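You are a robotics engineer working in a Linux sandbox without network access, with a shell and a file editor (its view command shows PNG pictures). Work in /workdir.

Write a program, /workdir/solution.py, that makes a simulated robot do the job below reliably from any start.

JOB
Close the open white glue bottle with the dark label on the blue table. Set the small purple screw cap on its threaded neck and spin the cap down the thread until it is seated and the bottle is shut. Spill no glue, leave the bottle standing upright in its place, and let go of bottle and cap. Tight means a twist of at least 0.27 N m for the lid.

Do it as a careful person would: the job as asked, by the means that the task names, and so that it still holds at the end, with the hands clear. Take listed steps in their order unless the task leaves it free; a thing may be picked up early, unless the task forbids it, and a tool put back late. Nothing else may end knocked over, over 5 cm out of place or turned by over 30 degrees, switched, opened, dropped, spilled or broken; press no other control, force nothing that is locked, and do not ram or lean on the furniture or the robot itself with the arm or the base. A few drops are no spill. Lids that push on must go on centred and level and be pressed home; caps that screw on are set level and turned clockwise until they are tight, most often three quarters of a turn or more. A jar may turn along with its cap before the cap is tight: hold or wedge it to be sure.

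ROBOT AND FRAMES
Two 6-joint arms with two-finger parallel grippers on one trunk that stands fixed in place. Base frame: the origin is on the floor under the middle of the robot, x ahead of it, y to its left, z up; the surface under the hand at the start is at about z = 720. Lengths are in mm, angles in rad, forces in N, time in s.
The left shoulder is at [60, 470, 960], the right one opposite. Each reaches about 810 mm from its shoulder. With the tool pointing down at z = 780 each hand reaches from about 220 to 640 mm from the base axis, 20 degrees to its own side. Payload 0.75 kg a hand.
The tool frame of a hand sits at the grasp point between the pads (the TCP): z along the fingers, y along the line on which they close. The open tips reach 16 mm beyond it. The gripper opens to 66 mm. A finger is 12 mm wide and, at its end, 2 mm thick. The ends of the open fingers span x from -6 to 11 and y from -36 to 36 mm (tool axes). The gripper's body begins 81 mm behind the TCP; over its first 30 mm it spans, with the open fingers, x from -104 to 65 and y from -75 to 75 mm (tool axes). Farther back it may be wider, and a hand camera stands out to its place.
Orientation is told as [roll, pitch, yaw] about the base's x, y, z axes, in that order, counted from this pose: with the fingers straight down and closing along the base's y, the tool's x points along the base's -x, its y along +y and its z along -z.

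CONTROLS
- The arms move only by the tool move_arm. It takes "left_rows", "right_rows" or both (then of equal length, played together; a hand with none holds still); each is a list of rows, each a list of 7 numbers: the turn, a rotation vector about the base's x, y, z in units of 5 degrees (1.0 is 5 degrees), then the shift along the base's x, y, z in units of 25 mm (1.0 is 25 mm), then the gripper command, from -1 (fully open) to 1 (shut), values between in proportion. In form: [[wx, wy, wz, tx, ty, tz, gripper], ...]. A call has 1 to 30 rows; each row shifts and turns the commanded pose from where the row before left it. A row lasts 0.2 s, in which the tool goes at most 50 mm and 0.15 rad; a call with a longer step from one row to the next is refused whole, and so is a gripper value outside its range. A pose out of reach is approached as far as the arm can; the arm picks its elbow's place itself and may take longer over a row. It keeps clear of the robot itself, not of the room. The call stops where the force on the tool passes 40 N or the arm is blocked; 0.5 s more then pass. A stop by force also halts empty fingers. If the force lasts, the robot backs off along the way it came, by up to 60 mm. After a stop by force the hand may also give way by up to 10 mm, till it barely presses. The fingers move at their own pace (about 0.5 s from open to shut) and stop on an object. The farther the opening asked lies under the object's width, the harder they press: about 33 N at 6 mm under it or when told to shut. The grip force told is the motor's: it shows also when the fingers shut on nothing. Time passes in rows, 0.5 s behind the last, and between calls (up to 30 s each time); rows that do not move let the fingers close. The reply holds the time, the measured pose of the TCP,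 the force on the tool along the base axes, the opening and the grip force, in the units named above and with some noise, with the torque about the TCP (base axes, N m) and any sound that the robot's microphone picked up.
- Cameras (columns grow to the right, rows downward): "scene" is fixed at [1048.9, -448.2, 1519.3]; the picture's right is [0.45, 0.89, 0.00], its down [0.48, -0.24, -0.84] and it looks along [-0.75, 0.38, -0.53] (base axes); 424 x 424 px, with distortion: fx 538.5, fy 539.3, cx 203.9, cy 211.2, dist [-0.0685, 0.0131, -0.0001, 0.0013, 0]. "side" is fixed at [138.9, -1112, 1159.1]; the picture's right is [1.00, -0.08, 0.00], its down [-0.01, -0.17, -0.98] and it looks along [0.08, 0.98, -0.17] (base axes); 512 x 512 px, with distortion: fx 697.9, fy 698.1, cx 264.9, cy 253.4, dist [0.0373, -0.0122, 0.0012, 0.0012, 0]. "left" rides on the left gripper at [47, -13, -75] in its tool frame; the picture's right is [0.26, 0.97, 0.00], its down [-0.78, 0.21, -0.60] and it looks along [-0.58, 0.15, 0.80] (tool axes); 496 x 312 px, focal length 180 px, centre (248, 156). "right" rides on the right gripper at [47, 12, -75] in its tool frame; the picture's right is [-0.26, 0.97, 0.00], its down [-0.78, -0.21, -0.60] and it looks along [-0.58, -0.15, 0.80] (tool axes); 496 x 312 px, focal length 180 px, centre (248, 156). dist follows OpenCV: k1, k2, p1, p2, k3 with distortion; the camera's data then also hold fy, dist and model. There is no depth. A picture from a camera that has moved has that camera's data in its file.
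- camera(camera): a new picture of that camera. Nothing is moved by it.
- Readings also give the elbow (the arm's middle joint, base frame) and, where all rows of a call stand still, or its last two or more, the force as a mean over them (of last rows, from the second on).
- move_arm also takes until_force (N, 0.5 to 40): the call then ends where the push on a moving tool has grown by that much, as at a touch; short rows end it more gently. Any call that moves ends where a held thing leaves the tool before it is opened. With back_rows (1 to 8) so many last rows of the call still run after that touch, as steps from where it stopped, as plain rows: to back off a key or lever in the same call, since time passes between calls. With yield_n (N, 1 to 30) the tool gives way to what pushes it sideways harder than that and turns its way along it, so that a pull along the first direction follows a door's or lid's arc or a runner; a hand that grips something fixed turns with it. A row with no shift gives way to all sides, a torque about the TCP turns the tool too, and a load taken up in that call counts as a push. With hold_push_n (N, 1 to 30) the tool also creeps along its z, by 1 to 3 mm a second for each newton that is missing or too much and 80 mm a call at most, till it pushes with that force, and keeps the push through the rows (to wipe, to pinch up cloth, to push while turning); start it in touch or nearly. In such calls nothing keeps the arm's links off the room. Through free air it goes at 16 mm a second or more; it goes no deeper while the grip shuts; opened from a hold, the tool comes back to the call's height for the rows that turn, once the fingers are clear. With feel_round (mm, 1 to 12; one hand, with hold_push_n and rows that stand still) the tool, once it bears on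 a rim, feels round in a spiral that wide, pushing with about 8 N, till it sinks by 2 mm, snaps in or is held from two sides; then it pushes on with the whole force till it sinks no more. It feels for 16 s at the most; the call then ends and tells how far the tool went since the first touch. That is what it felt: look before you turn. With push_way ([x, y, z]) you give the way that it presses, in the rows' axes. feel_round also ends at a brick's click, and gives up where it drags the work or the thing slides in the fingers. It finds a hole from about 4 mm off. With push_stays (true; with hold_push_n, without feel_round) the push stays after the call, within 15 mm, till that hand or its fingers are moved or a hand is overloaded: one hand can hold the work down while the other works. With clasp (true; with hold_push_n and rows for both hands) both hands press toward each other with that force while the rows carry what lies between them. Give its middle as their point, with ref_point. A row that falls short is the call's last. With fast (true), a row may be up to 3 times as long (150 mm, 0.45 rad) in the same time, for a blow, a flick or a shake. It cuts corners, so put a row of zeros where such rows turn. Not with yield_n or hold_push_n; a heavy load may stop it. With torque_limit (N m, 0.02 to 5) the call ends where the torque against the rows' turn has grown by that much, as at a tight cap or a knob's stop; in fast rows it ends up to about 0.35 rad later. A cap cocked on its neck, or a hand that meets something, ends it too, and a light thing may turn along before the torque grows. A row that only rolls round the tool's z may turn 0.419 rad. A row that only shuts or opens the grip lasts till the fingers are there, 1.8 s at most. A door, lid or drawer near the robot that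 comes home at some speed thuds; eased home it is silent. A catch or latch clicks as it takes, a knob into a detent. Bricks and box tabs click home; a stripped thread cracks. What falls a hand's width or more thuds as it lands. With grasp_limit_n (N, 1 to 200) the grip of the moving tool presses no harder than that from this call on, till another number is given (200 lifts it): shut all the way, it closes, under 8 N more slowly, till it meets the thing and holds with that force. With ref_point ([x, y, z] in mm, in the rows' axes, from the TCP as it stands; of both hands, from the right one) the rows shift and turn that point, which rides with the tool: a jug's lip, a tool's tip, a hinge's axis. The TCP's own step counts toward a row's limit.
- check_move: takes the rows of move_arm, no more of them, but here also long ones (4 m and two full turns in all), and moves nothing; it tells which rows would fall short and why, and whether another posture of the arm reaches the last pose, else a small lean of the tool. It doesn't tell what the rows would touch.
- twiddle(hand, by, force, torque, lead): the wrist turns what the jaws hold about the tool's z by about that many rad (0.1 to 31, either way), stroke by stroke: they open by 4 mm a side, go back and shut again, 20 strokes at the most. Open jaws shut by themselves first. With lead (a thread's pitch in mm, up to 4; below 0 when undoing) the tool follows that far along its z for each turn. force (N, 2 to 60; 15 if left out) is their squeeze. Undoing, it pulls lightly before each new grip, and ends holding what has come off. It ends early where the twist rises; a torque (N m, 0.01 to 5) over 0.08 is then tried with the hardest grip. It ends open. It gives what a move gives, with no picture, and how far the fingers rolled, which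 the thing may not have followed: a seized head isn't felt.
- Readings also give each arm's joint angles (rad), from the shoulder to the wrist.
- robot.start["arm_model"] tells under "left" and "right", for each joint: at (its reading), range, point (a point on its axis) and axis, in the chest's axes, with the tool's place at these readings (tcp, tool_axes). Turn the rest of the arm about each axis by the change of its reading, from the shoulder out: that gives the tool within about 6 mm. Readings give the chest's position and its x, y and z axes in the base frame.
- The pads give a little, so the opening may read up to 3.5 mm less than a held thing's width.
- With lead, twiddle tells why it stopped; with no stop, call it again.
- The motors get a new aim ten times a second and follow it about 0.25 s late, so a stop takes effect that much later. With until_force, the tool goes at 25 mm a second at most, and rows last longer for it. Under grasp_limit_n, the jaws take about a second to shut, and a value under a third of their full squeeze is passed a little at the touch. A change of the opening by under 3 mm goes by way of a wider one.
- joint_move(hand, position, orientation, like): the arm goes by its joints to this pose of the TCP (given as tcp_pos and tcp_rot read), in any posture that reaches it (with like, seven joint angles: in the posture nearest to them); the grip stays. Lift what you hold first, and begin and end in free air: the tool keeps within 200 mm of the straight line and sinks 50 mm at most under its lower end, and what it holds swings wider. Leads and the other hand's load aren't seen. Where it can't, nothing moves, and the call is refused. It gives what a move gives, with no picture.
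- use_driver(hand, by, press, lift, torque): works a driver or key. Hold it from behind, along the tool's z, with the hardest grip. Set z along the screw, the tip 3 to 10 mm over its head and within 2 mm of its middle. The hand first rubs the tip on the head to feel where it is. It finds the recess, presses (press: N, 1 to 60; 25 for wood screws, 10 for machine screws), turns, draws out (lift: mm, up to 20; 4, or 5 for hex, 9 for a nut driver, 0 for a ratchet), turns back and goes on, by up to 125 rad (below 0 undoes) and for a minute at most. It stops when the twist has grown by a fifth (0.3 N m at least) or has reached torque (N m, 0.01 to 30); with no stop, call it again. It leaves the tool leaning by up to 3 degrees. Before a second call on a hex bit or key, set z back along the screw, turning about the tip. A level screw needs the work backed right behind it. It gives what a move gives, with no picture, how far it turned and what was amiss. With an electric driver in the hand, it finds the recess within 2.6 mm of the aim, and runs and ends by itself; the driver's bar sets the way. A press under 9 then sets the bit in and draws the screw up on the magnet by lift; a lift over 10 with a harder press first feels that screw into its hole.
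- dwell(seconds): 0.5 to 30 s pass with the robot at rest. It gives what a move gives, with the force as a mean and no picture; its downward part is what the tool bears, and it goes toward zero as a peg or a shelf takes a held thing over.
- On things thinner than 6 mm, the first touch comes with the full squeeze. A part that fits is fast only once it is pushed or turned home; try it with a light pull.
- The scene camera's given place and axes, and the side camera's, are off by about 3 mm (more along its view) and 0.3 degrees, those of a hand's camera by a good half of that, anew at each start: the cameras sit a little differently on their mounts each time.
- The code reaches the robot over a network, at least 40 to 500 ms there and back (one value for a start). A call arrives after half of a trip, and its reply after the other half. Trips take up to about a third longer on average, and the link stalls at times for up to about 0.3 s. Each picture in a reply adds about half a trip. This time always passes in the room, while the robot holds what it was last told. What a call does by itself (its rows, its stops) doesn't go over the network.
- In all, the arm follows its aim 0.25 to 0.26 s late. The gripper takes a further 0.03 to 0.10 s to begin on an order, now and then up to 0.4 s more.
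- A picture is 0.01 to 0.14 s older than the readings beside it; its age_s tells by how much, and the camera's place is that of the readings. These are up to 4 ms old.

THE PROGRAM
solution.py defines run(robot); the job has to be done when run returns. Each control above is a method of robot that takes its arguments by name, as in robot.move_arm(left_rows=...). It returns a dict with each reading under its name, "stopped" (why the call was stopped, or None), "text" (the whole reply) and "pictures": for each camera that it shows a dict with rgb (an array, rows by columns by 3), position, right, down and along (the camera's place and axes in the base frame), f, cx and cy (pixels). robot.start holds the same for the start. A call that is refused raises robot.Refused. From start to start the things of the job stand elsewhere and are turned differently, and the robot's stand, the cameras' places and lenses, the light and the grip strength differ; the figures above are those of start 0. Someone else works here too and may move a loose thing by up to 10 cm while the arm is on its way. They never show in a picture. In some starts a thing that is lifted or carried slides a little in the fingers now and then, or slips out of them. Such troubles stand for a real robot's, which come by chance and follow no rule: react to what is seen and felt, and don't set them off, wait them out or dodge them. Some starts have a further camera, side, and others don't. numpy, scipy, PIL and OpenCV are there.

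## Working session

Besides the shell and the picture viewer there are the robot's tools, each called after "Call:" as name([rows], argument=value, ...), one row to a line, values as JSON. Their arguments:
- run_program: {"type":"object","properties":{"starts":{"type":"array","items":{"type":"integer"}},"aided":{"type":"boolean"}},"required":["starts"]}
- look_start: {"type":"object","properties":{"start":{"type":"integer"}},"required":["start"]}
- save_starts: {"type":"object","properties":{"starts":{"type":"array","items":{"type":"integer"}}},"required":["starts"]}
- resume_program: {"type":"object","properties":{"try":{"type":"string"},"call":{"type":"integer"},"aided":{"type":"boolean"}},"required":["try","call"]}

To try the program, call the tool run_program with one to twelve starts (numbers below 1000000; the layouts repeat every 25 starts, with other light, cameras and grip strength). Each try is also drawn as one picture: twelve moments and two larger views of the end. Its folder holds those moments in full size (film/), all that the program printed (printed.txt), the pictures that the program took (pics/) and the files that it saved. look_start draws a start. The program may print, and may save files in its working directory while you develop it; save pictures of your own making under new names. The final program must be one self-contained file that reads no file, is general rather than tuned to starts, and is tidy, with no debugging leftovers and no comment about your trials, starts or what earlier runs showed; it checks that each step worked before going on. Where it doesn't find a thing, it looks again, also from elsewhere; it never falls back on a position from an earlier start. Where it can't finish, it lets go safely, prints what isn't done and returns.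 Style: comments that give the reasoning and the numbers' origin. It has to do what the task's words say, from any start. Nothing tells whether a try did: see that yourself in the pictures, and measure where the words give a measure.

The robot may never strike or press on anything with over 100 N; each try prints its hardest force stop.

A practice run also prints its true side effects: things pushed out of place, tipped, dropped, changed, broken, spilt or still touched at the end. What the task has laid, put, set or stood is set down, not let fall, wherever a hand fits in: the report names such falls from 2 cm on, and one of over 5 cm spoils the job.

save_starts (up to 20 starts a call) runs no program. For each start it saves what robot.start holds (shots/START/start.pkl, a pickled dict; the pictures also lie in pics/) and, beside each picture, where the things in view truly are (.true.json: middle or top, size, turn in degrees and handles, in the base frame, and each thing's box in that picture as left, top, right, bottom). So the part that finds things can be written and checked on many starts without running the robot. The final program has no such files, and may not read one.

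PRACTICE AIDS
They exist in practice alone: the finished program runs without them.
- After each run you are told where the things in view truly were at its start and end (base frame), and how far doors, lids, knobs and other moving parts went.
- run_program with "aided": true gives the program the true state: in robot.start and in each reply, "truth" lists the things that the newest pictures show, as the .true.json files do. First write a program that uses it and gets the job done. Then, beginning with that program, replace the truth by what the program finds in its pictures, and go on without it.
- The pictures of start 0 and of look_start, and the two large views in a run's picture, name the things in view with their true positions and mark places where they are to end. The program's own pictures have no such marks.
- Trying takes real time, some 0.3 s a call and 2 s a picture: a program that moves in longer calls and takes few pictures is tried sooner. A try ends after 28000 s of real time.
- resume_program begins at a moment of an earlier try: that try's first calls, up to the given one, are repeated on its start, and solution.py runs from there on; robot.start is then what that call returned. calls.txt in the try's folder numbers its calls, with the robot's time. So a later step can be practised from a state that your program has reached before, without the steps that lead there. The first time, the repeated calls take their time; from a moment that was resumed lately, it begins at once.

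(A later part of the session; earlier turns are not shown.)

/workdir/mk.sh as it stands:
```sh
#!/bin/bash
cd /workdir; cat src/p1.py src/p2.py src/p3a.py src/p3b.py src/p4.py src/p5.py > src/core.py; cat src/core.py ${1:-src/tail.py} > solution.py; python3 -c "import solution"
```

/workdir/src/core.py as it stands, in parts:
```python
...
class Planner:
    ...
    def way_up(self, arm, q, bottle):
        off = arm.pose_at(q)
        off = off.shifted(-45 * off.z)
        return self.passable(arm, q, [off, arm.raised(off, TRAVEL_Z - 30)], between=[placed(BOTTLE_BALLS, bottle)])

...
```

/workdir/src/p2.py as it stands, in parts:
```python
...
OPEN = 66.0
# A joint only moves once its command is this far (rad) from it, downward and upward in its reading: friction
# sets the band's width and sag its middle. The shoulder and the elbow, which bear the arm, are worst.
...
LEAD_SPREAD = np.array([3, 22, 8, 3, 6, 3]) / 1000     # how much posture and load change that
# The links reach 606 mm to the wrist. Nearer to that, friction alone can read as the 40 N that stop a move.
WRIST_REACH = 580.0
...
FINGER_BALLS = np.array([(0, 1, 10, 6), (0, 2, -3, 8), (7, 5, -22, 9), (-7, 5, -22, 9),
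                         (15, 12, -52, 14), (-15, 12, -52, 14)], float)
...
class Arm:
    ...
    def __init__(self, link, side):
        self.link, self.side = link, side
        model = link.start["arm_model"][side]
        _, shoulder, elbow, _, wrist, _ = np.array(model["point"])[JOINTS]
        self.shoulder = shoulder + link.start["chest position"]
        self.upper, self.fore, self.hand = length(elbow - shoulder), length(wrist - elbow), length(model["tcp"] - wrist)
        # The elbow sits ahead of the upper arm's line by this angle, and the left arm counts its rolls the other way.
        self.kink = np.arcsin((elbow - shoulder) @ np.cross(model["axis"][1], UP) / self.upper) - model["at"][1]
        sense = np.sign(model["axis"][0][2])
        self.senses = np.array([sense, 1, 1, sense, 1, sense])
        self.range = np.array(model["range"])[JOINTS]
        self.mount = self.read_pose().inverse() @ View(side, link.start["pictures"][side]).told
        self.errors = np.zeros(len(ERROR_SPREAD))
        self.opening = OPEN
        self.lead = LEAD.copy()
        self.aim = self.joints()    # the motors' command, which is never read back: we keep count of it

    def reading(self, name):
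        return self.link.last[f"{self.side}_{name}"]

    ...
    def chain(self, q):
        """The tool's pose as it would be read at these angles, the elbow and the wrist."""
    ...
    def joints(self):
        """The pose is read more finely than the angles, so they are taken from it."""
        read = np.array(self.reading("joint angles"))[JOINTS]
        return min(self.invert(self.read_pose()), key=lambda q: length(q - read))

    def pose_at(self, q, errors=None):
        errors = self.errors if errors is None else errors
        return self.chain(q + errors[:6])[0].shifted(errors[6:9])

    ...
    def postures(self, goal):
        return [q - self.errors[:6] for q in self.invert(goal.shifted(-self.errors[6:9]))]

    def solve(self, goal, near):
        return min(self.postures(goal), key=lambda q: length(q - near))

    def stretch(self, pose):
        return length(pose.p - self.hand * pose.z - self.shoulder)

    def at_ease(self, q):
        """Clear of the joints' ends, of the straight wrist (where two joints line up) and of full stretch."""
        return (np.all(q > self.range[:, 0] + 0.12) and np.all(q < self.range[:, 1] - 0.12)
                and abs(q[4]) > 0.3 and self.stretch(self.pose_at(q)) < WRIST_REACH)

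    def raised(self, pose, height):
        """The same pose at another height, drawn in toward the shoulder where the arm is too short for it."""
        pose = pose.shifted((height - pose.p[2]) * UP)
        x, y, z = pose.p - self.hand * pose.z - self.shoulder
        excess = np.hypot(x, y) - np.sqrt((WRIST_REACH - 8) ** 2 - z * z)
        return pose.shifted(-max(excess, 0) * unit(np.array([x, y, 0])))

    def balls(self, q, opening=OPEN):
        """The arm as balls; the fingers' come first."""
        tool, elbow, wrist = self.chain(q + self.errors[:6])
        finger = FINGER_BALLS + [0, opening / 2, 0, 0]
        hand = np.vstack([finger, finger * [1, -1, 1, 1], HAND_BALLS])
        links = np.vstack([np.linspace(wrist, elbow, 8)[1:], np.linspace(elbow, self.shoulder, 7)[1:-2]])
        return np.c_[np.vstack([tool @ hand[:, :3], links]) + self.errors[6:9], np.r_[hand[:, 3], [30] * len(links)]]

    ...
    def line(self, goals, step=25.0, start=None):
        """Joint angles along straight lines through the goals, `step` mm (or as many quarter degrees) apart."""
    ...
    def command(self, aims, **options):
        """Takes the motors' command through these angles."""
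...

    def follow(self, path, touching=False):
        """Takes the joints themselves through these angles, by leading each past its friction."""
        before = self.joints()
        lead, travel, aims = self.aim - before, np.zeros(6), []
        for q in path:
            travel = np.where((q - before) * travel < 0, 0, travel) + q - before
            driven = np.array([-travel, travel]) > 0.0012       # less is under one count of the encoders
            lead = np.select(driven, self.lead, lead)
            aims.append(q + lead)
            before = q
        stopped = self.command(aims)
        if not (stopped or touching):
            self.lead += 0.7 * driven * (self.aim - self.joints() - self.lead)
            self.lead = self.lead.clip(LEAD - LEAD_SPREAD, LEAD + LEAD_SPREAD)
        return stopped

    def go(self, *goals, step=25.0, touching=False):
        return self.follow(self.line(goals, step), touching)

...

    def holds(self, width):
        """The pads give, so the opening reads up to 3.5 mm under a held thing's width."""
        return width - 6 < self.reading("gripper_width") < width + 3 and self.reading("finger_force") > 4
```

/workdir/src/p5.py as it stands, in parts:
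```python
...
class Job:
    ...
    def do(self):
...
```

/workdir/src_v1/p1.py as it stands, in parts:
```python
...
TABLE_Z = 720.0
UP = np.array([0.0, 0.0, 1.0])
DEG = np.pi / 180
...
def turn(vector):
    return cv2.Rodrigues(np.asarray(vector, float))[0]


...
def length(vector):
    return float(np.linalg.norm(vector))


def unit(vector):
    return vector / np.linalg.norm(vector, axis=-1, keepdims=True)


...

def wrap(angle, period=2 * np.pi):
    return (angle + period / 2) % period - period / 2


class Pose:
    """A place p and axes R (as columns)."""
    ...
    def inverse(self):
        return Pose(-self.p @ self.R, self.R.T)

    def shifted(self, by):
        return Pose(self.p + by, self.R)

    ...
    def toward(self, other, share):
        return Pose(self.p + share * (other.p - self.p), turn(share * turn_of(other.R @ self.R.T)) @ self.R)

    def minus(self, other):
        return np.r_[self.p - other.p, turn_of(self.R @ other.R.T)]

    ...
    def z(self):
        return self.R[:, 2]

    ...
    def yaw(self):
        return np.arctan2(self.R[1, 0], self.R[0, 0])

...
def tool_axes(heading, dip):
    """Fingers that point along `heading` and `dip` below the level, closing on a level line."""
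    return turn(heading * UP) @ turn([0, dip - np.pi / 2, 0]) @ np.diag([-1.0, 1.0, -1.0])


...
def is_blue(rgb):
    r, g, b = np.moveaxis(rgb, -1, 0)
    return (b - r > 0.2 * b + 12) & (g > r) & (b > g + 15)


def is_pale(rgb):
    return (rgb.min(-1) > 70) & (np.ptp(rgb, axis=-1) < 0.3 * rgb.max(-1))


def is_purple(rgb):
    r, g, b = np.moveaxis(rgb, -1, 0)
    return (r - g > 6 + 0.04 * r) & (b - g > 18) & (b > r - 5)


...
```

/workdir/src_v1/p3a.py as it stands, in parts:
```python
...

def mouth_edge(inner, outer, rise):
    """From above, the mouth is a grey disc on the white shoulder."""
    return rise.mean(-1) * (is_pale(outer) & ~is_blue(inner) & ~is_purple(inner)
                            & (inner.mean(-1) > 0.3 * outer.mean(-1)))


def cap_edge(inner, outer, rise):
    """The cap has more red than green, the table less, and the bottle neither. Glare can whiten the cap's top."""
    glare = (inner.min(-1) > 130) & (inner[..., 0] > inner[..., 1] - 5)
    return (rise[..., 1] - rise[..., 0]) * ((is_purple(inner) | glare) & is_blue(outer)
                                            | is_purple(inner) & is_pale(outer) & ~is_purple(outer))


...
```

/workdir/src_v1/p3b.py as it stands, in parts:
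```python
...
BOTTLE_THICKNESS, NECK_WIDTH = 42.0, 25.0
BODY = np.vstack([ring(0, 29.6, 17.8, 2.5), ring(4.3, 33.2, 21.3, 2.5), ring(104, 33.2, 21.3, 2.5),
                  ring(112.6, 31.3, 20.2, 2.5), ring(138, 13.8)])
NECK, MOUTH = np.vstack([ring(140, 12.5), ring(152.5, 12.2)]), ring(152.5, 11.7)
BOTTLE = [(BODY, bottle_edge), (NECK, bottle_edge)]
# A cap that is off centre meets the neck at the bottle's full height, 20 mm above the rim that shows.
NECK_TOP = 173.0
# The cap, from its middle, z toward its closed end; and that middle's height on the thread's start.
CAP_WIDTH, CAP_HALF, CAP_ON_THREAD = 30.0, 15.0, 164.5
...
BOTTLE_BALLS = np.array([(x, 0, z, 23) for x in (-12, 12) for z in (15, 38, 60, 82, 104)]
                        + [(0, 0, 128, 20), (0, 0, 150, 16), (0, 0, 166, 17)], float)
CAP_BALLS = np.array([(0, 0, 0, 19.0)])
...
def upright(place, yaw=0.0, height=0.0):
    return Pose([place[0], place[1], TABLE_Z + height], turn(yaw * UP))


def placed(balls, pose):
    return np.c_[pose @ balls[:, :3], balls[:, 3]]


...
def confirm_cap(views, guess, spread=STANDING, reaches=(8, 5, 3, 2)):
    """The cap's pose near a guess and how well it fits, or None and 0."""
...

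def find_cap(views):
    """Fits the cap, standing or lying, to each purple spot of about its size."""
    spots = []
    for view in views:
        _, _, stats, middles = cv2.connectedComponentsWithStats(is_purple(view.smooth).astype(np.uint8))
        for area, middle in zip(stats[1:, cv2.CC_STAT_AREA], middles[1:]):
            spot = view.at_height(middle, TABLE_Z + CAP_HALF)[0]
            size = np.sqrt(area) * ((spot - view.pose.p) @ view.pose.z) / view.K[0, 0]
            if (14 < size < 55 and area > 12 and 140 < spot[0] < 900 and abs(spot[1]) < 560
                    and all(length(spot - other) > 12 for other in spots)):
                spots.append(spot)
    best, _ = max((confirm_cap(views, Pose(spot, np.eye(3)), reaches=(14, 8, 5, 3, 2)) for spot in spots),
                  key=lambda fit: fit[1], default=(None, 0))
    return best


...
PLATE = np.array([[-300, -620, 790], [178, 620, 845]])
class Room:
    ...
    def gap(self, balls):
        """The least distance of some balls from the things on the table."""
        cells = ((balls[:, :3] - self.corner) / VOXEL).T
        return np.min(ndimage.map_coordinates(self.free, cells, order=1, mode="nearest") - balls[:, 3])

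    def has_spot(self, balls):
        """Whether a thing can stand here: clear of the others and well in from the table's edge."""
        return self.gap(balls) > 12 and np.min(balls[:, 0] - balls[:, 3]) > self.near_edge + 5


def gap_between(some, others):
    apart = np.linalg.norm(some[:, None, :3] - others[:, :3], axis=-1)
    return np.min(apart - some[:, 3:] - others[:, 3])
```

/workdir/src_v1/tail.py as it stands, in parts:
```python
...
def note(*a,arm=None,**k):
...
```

```bash
cd /workdir && rm -rf src_v1 && cp -r src src_v2 && python3 - <<'EOF'
p=open('src/p2.py').read()
a=p.index('# A joint only moves'); b=p.index('# The links reach')
p=p[:a]+'''# A joint only moves once its command is this far (rad) from it, down and up in its reading: friction sets the
# band's width and sag its middle. Measured as command less reading after slow moves each way.
LEAD = np.array([[-3.5, -10, -13, -3, -6, -4], [3, 6, 2, 4, 2, 4]]) / 1000
# The shoulder bears the arm, so its band grows with each mm that the wrist is out, and with the bottle's weight.
LEAD_PER_MM, LEAD_LADEN = np.array([-0.075, -0.026]) / 1000, np.array([-11, -3]) / 1000
# The big joints' bands are refined from each miss, at these rates and by no more than this.
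LEAD_LEARNING, LEAD_SPREAD = np.array([0.3, 0.7, 0.3, 0, 0, 0]), np.array([1.5, 14, 5, 0, 0, 0]) / 1000
'''+p[b:]
p=p.replace('''        self.lead = LEAD.copy()
''','''        self.laden = False
        self.lead_change = np.zeros_like(LEAD)
''')
p=p.replace('''    def balls(self, q''','''    def way_up(self, hand):
        """From a grip: up till the fingers are free, and on till the whole hand is 55 mm above the bottle."""
        free, top = (110, 1000) if hand.z[2] > -0.3 else (50, 965)      # a level hand, a steep one
        return [self.raised(hand, max(hand.p[2], min(height, top))) for height in (hand.p[2] + free, top)]

    def balls(self, q''')
a=p.index('    def follow'); b=p.index('    def go(')
p=p[:a]+'''    def band(self, q):
        band = LEAD + self.lead_change
        band[:, 1] += LEAD_PER_MM * length((self.chain(q)[2] - self.shoulder)[:2]) + LEAD_LADEN * self.laden
        return band

    def follow(self, path, touching=False):
        """Takes the joints themselves through these angles, by leading each past its friction."""
        before = self.joints()
        lead, travel, aims = self.aim - before, np.zeros(6), []
        for q in path:
            travel = np.where((q - before) * travel < 0, 0, travel) + q - before
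            driven = np.array([-travel, travel]) > 0.0012       # less is under one count of the encoders
            band = self.band(q)
            lead = np.select(driven, band, lead.clip(*band))
            aims.append(q + lead)
            before = q
        stopped = self.command(aims)
        if not (stopped or touching):
            self.lead_change += LEAD_LEARNING * driven * (before - self.joints())
            self.lead_change = self.lead_change.clip(-LEAD_SPREAD, LEAD_SPREAD)
        return stopped

    def relax(self):
        """Takes back any push, so that the hand won't spring when it lets go."""
        self.follow([self.joints()])

'''+p[b:]
a=p.index('    def holds(')
p=p[:a]+'''    def holds(self, width):
        """Whether the shut fingers stand on a thing of this width. The pads give, and it may sit a little askew."""
        return self.opening == 0 and width - 6 < self.reading("gripper_width") < width + 3
'''
open('src/p2.py','w').write(p)

p=open('src/p1.py').read()
p=p.replace('''def wrap(angle''','''def bearing(vector):
    return np.arctan2(vector[1], vector[0])


def wrap(angle''')
p=p.replace("return np.arctan2(self.R[1, 0], self.R[0, 0])","return bearing(self.R[:, 0])")
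open('src/p1.py','w').write(p)

p=open('src/p3a.py').read()
p=p.replace('''def mouth_edge(''','''def held_bottle_edge(inner, outer, rise):
    """The same, where the dark holding hand may lie behind it."""
    darker = outer.max(-1) < 0.6 * inner.min(-1)
    return (0.5 * rise[..., 2] - rise[..., 0]) * (is_pale(inner) & (is_blue(outer) | darker))


def mouth_edge(''')
p=p.replace('''"""The cap has more red than green, the table less, and the bottle neither. Glare can whiten the cap's top."""''','''"""The cap has more red than green, the table less, bottle and robot neither. Glare can whiten the cap's top."""''')
p=p.replace('''    return (rise[..., 1] - rise[..., 0]) * ((is_purple(inner) | glare) & is_blue(outer)
                                            | is_purple(inner) & is_pale(outer) & ~is_purple(outer))
''','''    return (rise[..., 1] - rise[..., 0]) * (is_purple(inner) & ~is_purple(outer) | glare & is_blue(outer))
''')
open('src/p3a.py','w').write(p)
EOF
cat > src/p4.py <<'EOF'


# ---------------------------------------------------------------- planning

# The holding hand comes in almost level and pinches the flat sides 90 mm up, just under the shoulder. Its
# lower camera then clears a cap on the table, and its upper housing stays under the other hand.
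HOLD_HEIGHT, HOLD_DIP, HOLD_DEPTH = 90.0, 8 * DEG, 8.0
TOP_GRIP_HEIGHT = 166.0     # the tips, 16 mm lower, end well above the shoulder
CAP_GRIP_HEIGHT = 7.0       # above the cap's middle: the tips end 6 mm above its rim, and so above the table
CARRY_LIFT = 11.0           # an open bottle is carried low: off the table, but not far to fall
OVER_NECK_Z = 948.0         # from here the camera sees the whole mouth past the held cap
CAP_OPENING = 52.0
FINGERS = 2 * len(FINGER_BALLS)
# A quarter turn of the hand about its closing line, between the two leans at which its cameras just clear the table.
TIP_DIPS = (42, 132)


def side_grip(bottle, heading):
    axes = tool_axes(heading, HOLD_DIP)
    return Pose(bottle.p + HOLD_HEIGHT * UP + HOLD_DEPTH * axes[:, 2], axes)


def cap_grip(middle, axes):
    return Pose(middle - CAP_GRIP_HEIGHT * axes[:, 2], axes)


def both_ways(most, step):
    """Angles from 0 outward, in rad."""
    return np.array(sorted(range(-most, most + 1, step), key=abs)) * DEG


def swollen(balls, by):
    return balls + [0, 0, 0, by]


class Planner:
    """Chooses grips and places. The left hand holds the bottle; the right, which must point straight down
    to turn the cap, only reaches the near middle of the table that way, so the bottle is brought there."""

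    def __init__(self, holder, turner, room):
        self.holder, self.turner, self.room = holder, turner, room

    def clear(self, arm, q, avoid=(), between=(), opening=OPEN):
        """Whether a posture is clear of the room, of `avoid`, and but for the fingers of `between`."""
        balls = arm.balls(q, opening)
        to_plate = np.linalg.norm(balls[:, :3] - balls[:, :3].clip(*PLATE), axis=1) - balls[:, 3]
        return (to_plate.min() > 16 and np.min(balls[FINGERS:, 2] - balls[FINGERS:, 3]) > TABLE_Z + 8
                and self.room.gap(balls) > 12
                and all(gap_between(balls, others) > 6 for others in avoid)
                and all(gap_between(balls[FINGERS:], others) > 6 for others in between))

    def passable(self, arm, start, goals, **obstacles):
        """The joint angles along straight lines through the goals, if all are at ease and clear."""
        if not (arm.at_ease(start) and all(arm.stretch(goal) < WRIST_REACH for goal in goals)
                and self.clear(arm, start, **obstacles)):
            return None
        path = [start] + arm.line(goals, 20, start)
        if np.abs(np.diff(path, axis=0)).max(initial=0) > 0.4 or not all(map(arm.at_ease, path[::-1])):
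            return None
        return path if all(self.clear(arm, q, **obstacles) for q in path[::-1]) else None

    def ways_to(self, arm, hand, **obstacles):
        """The ways to come down to a grip from above, each as (posture there, posture above)."""
        for q in arm.postures(hand):
            path = self.passable(arm, q, arm.way_up(hand), **obstacles)
            if path:
                yield q, path[-1]

    # ------------------------------------------------------------ the bottle

    def holds(self, bottle, caps):
        """The ways to a level grip on the bottle's flat sides, the least twisted first."""
        ways = [way for heading in (bottle.yaw, bottle.yaw + np.pi)
                for way in self.ways_to(self.holder, side_grip(bottle, heading), avoid=[swollen(c, -6) for c in caps])]
        return sorted(ways, key=lambda way: abs(way[0][3]) + abs(way[0][4]))

    def route(self, arm, q, bottle, goal, caps):
        """Standing poses, some 20 mm or 10 degrees apart, by which the bottle held with posture q gets
        to `goal`, straight or round what is in the way. None if there are none."""
        grip, middle = bottle.inverse() @ arm.pose_at(q), bottle.toward(goal, 0.5)
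        across = unit(np.cross(goal.p - bottle.p + 1e-3, UP))

        def leeway(pose):
            balls = placed(BOTTLE_BALLS, pose)
            return np.array([self.room.gap(balls), self.room.inset(balls) + 10] + [gap_between(balls, c) for c in caps])

        # It may start or end nearer to something than it should pass.
        needed = np.minimum(15, np.minimum(leeway(bottle), leeway(goal)) - 2)
        for aside in (0, 40, -40, 80, -80, 120, -120):
            stops = [bottle]
            for end in (middle.shifted(aside * across), goal):
                way, start = end.minus(stops[-1]), stops[-1]
                count = int(max(length(way[:3]) / 20, length(way[3:]) / (10 * DEG))) + 1
                stops += [start.toward(end, (k + 1) / count) for k in range(count)]
            hands = [stop.shifted(CARRY_LIFT * UP) @ grip for stop in stops] + [goal @ grip] + arm.way_up(goal @ grip)
            if all(np.all(leeway(stop) > needed) for stop in stops) and self.passable(arm, q, hands):
                return stops
        return None

    def bottle_spot(self, bottle, q, cap, spots, suits):
        """A standing pose, on the first of these spots that `suits`, to which the level hand can carry the bottle."""
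        arm, caps = self.holder, [placed(CAP_BALLS, cap)]
        heading = bearing(arm.pose_at(q).z)
        for spot in spots:
            outward = bearing(spot - arm.shoulder[:2])
            now = wrap(heading - outward)
            for swivel in sorted(both_ways(60, 15), key=lambda angle: abs(angle) + 0.5 * abs(angle - now)):
                goal = upright(spot, bottle.yaw + swivel - now)
                there = arm.solve(side_grip(goal, outward + swivel), q)
                if (self.room.has_spot(placed(BOTTLE_BALLS, goal)) and self.passable(arm, there, [])
                        and suits(goal, there) and self.route(arm, q, bottle, goal, caps)):
                    return goal
        return None

    def round_work(self, bottle, q, spare):
        """What the turning arm must keep off. The other arm gets more room than the bottle does."""
        return [swollen(placed(BOTTLE_BALLS, bottle), spare), swollen(self.holder.balls(q, BOTTLE_THICKNESS), 8 + spare)]

    def fit_for_work(self, bottle, q, cap, spare=0):
        """Whether the cap can be fetched and turned, with `spare` mm to spare, while the bottle is held here."""
        over = Pose([*bottle.p[:2], OVER_NECK_Z], tool_axes(0, 90 * DEG))
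        return (self.turner.stretch(over) < WRIST_REACH - 8 - spare
                and any(self.cap_grips(cap, self.round_work(bottle, q, spare))))

    def work_spot(self, bottle, q, cap):
        """Where to cap the bottle, now held with posture q; None if nowhere."""
        if self.fit_for_work(bottle, q, cap):
            return bottle

        def cost(spot):
            # A short way counts, but so do a turning arm that is well bent and room round the cap.
            return (length(spot - bottle.p[:2]) + 2 * max(length(spot - self.turner.shoulder[:2]) - 500, 0)
                    + 3 * max(135 - length(spot - cap.p[:2]), 0) + 2 * max(self.room.near_edge + 70 - spot[0], 0))

        spots = [spot for spot in np.mgrid[240:520:20, -300:60:20].reshape(2, -1).T
                 if length(spot - self.turner.shoulder[:2]) < 530 and length(spot - cap.p[:2]) > 100]
        return self.bottle_spot(bottle, q, cap, sorted(spots, key=cost),
                                lambda goal, there: self.fit_for_work(goal, there, cap, spare=8))

    def side_spot(self, bottle, q, cap):
        """Where the bottle can stand out of the way, on the holding hand's side, while the cap is seen to."""
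        spots = [spot for spot in np.mgrid[260:580:30, 90:300:30].reshape(2, -1).T if length(spot - cap.p[:2]) > 200]
        return self.bottle_spot(bottle, q, cap, sorted(spots, key=lambda spot: length(spot - bottle.p[:2])),
                                lambda goal, _: self.holds(goal, []))

    def top_move(self, bottle, goal, caps):
        """A way to take the bottle by its top and stand it as `goal`: (arm, grip, posture above), or None."""
        half = wrap(goal.yaw - bottle.yaw) / 2
        for dip, arm, swivel in product((90, 75, 60, 45, 30), (self.holder, self.turner), both_ways(40, 20)):
            heading = bearing(bottle.p - arm.shoulder) - half + swivel
            hand = Pose(bottle.p + TOP_GRIP_HEIGHT * UP, tool_axes(heading, dip * DEG))
            for q, above in self.ways_to(arm, hand, between=[placed(BOTTLE_BALLS, bottle)]):
                if arm.stretch(hand) < WRIST_REACH - 12 and self.route(arm, q, bottle, goal, caps):
                    return arm, hand, above
        return None

    def handy_stand(self, bottle, caps):
        """How a bottle that the level hand can't take (66 mm across the jaws, say) should be stood first."""
        inward = unit(np.array([400.0, 80.0]) - bottle.p[:2] + 1e-3)      # mid table, on the holding hand's side
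        for shift, way in [(0, 0)] + list(product((50, 100, 150), both_ways(120, 60))):
            spot = bottle.p[:2] + shift * turn(way * UP)[:2, :2] @ inward
            outward = bearing(spot - self.holder.shoulder[:2])
            turns = {swivel: wrap(outward + swivel * DEG - bottle.yaw, np.pi) for swivel in range(-60, 41, 10)}
            for swivel in sorted(turns, key=lambda s: abs(turns[s]) / DEG + s * s / 60):
                # It must still do if the turn comes out 8 degrees off.
                goal, *others = (upright(spot, bottle.yaw + turns[swivel] + off * DEG) for off in (0, -8, 8))
                if all(self.holds(pose, caps) for pose in [goal] + others) and self.top_move(bottle, goal, caps):
                    return goal
        return None

    # ------------------------------------------------------------ the cap

    def cap_grips(self, cap, avoid=()):
        """The right hand's ways to take the standing cap: (grip, posture above). It leans as little as will do."""
        arm = self.turner
        for dip, swivel in product((90, 82, 74, 66), both_ways(140, 20)):
            hand = cap_grip(cap.p, tool_axes(bearing(cap.p - arm.shoulder) + swivel, dip * DEG))
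            if arm.stretch(hand) < WRIST_REACH - 8:
                for _, above in self.ways_to(arm, hand, avoid=avoid, opening=CAP_OPENING):
                    yield hand, above

    def cap_moves(self, cap, avoid, grips):
        """Ways to take the cap and set it down in the right hand's easy reach: (arm, grip, posture above, poses
        of the hand to the end). `grips` are the heading, the dip and the dip at the end to choose from."""
        spots = [upright(spot, 0, CAP_HALF) for spot in np.mgrid[260:520:40, -260:40:40].reshape(2, -1).T
                 if 350 < length(spot - self.turner.shoulder[:2]) < 550]
        spots = [spot.p for spot in spots if self.room.has_spot(swollen(placed(CAP_BALLS, spot), 45))
                 and all(gap_between(placed(CAP_BALLS, spot), others) > 60 for others in avoid)]
        spots.sort(key=lambda spot: length(spot - cap.p))
        obstacles = dict(avoid=avoid, opening=CAP_OPENING)
        for (heading, dip, end_dip), arm in product(grips, (self.turner, self.holder)):
            hand = cap_grip(cap.p, tool_axes(heading, dip * DEG))
            for q, above in self.ways_to(arm, hand, **obstacles):
                for spot, swivel in product(spots, both_ways(120, 30)):
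                    end = cap_grip(spot, tool_axes(heading + swivel, end_dip * DEG))
                    poses = [hand.shifted(35 * UP), end.shifted(35 * UP), end]
                    if (any(self.ways_to(arm, end, **obstacles))
                            and self.passable(arm, q, poses + arm.way_up(end), **obstacles)):
                        yield arm, hand, above, poses

    def cap_tips(self, cap, avoid):
        """Ways to tip the cap by a quarter turn: from its top onto its side, or from its side onto its rim."""
        flat, back = TIP_DIPS
        if lies(cap):
            grips = [(bearing(-cap.z), flat, back), (bearing(cap.z), back, flat)]
        else:
            grips = [(heading, *dips) for heading in both_ways(180, 30) for dips in ((flat, back), (back, flat))]
        return self.cap_moves(cap, avoid, grips)

    def cap_step(self, cap, bottle):
        """One move toward a cap that stands on its rim where the right hand can take it, or None."""
        avoid = [swollen(placed(BOTTLE_BALLS, bottle), 10)]
        headings = bearing(cap.z) + np.array([0, 2, 1, 3]) * np.pi / 2 if lies(cap) else both_ways(180, 30)
        shifts = self.cap_moves(cap, avoid, [(heading, dip, dip) for dip in (90, 70, 110, 45) for heading in headings])
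        for move in shifts if stands(cap) else chain(self.cap_tips(cap, avoid), shifts):
            _, hand, _, poses = move
            after = poses[-1] @ hand.inverse() @ cap
            if any(self.cap_grips(after) if stands(after) else self.cap_tips(after, avoid)):
                return move
        return None
EOF
sed -i '1i from itertools import chain, product\n' src/p1.py
python3 - <<'EOF'
p=open('/workdir/src/p3b.py').read()
p=p.replace('''    def has_spot(self, balls):
        """Whether a thing can stand here: clear of the others and well in from the table's edge."""
        return self.gap(balls) > 12 and np.min(balls[:, 0] - balls[:, 3]) > self.near_edge + 5
''','''    def inset(self, balls):
        return np.min(balls[:, 0] - balls[:, 3]) - self.near_edge

    def has_spot(self, balls):
        """Whether a thing can stand here: clear of the others and well in from the table's edge."""
        return self.gap(balls) > 12 and self.inset(balls) > 5
''')
p=p.replace('''def placed(balls''','''def stands(cap):
    return cap.z[2] > 0.7


def lies(cap):
    return abs(cap.z[2]) <= 0.7


def placed(balls''')
p=p.replace('''def find_cap(views):
    """Fits the cap, standing or lying, to each purple spot of about its size."""''','''def read_cap(views, spot):
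    """The cap near a spot on the table, standing or lying, and how well it fits; or None and 0."""
    def fit(axes):
        return confirm_cap(views, Pose([*spot[:2], TABLE_Z + CAP_HALF], axes), reaches=(14, 8, 5, 3, 2))

    standing = fit(np.eye(3))
    lying = max((fit(tool_axes(heading, 0)) for heading in np.arange(8) * np.pi / 4), key=lambda fit: fit[1])
    note("read", standing[1], lying[1])
    return lying if lying[1] > 1.15 * standing[1] else standing


def find_cap(views):
    """Fits the cap to each purple spot of about its size."""''')
p=p.replace('''    best, _ = max((confirm_cap(views, Pose(spot, np.eye(3)), reaches=(14, 8, 5, 3, 2)) for spot in spots),
                  key=lambda fit: fit[1], default=(None, 0))
    return best
''','''    return max((read_cap(views, spot) for spot in spots), key=lambda fit: fit[1], default=(None, 0))[0]
''')
p=p.replace('''BOTTLE = [(BODY, bottle_edge), (NECK, bottle_edge)]
''','''BOTTLE = [(BODY, bottle_edge), (NECK, bottle_edge)]
BOTTLE_FROM_ABOVE = [(BODY, held_bottle_edge), (MOUTH, mouth_edge)]
''')
open('/workdir/src/p3b.py','w').write(p)
EOF
```

```text
(no output)
```

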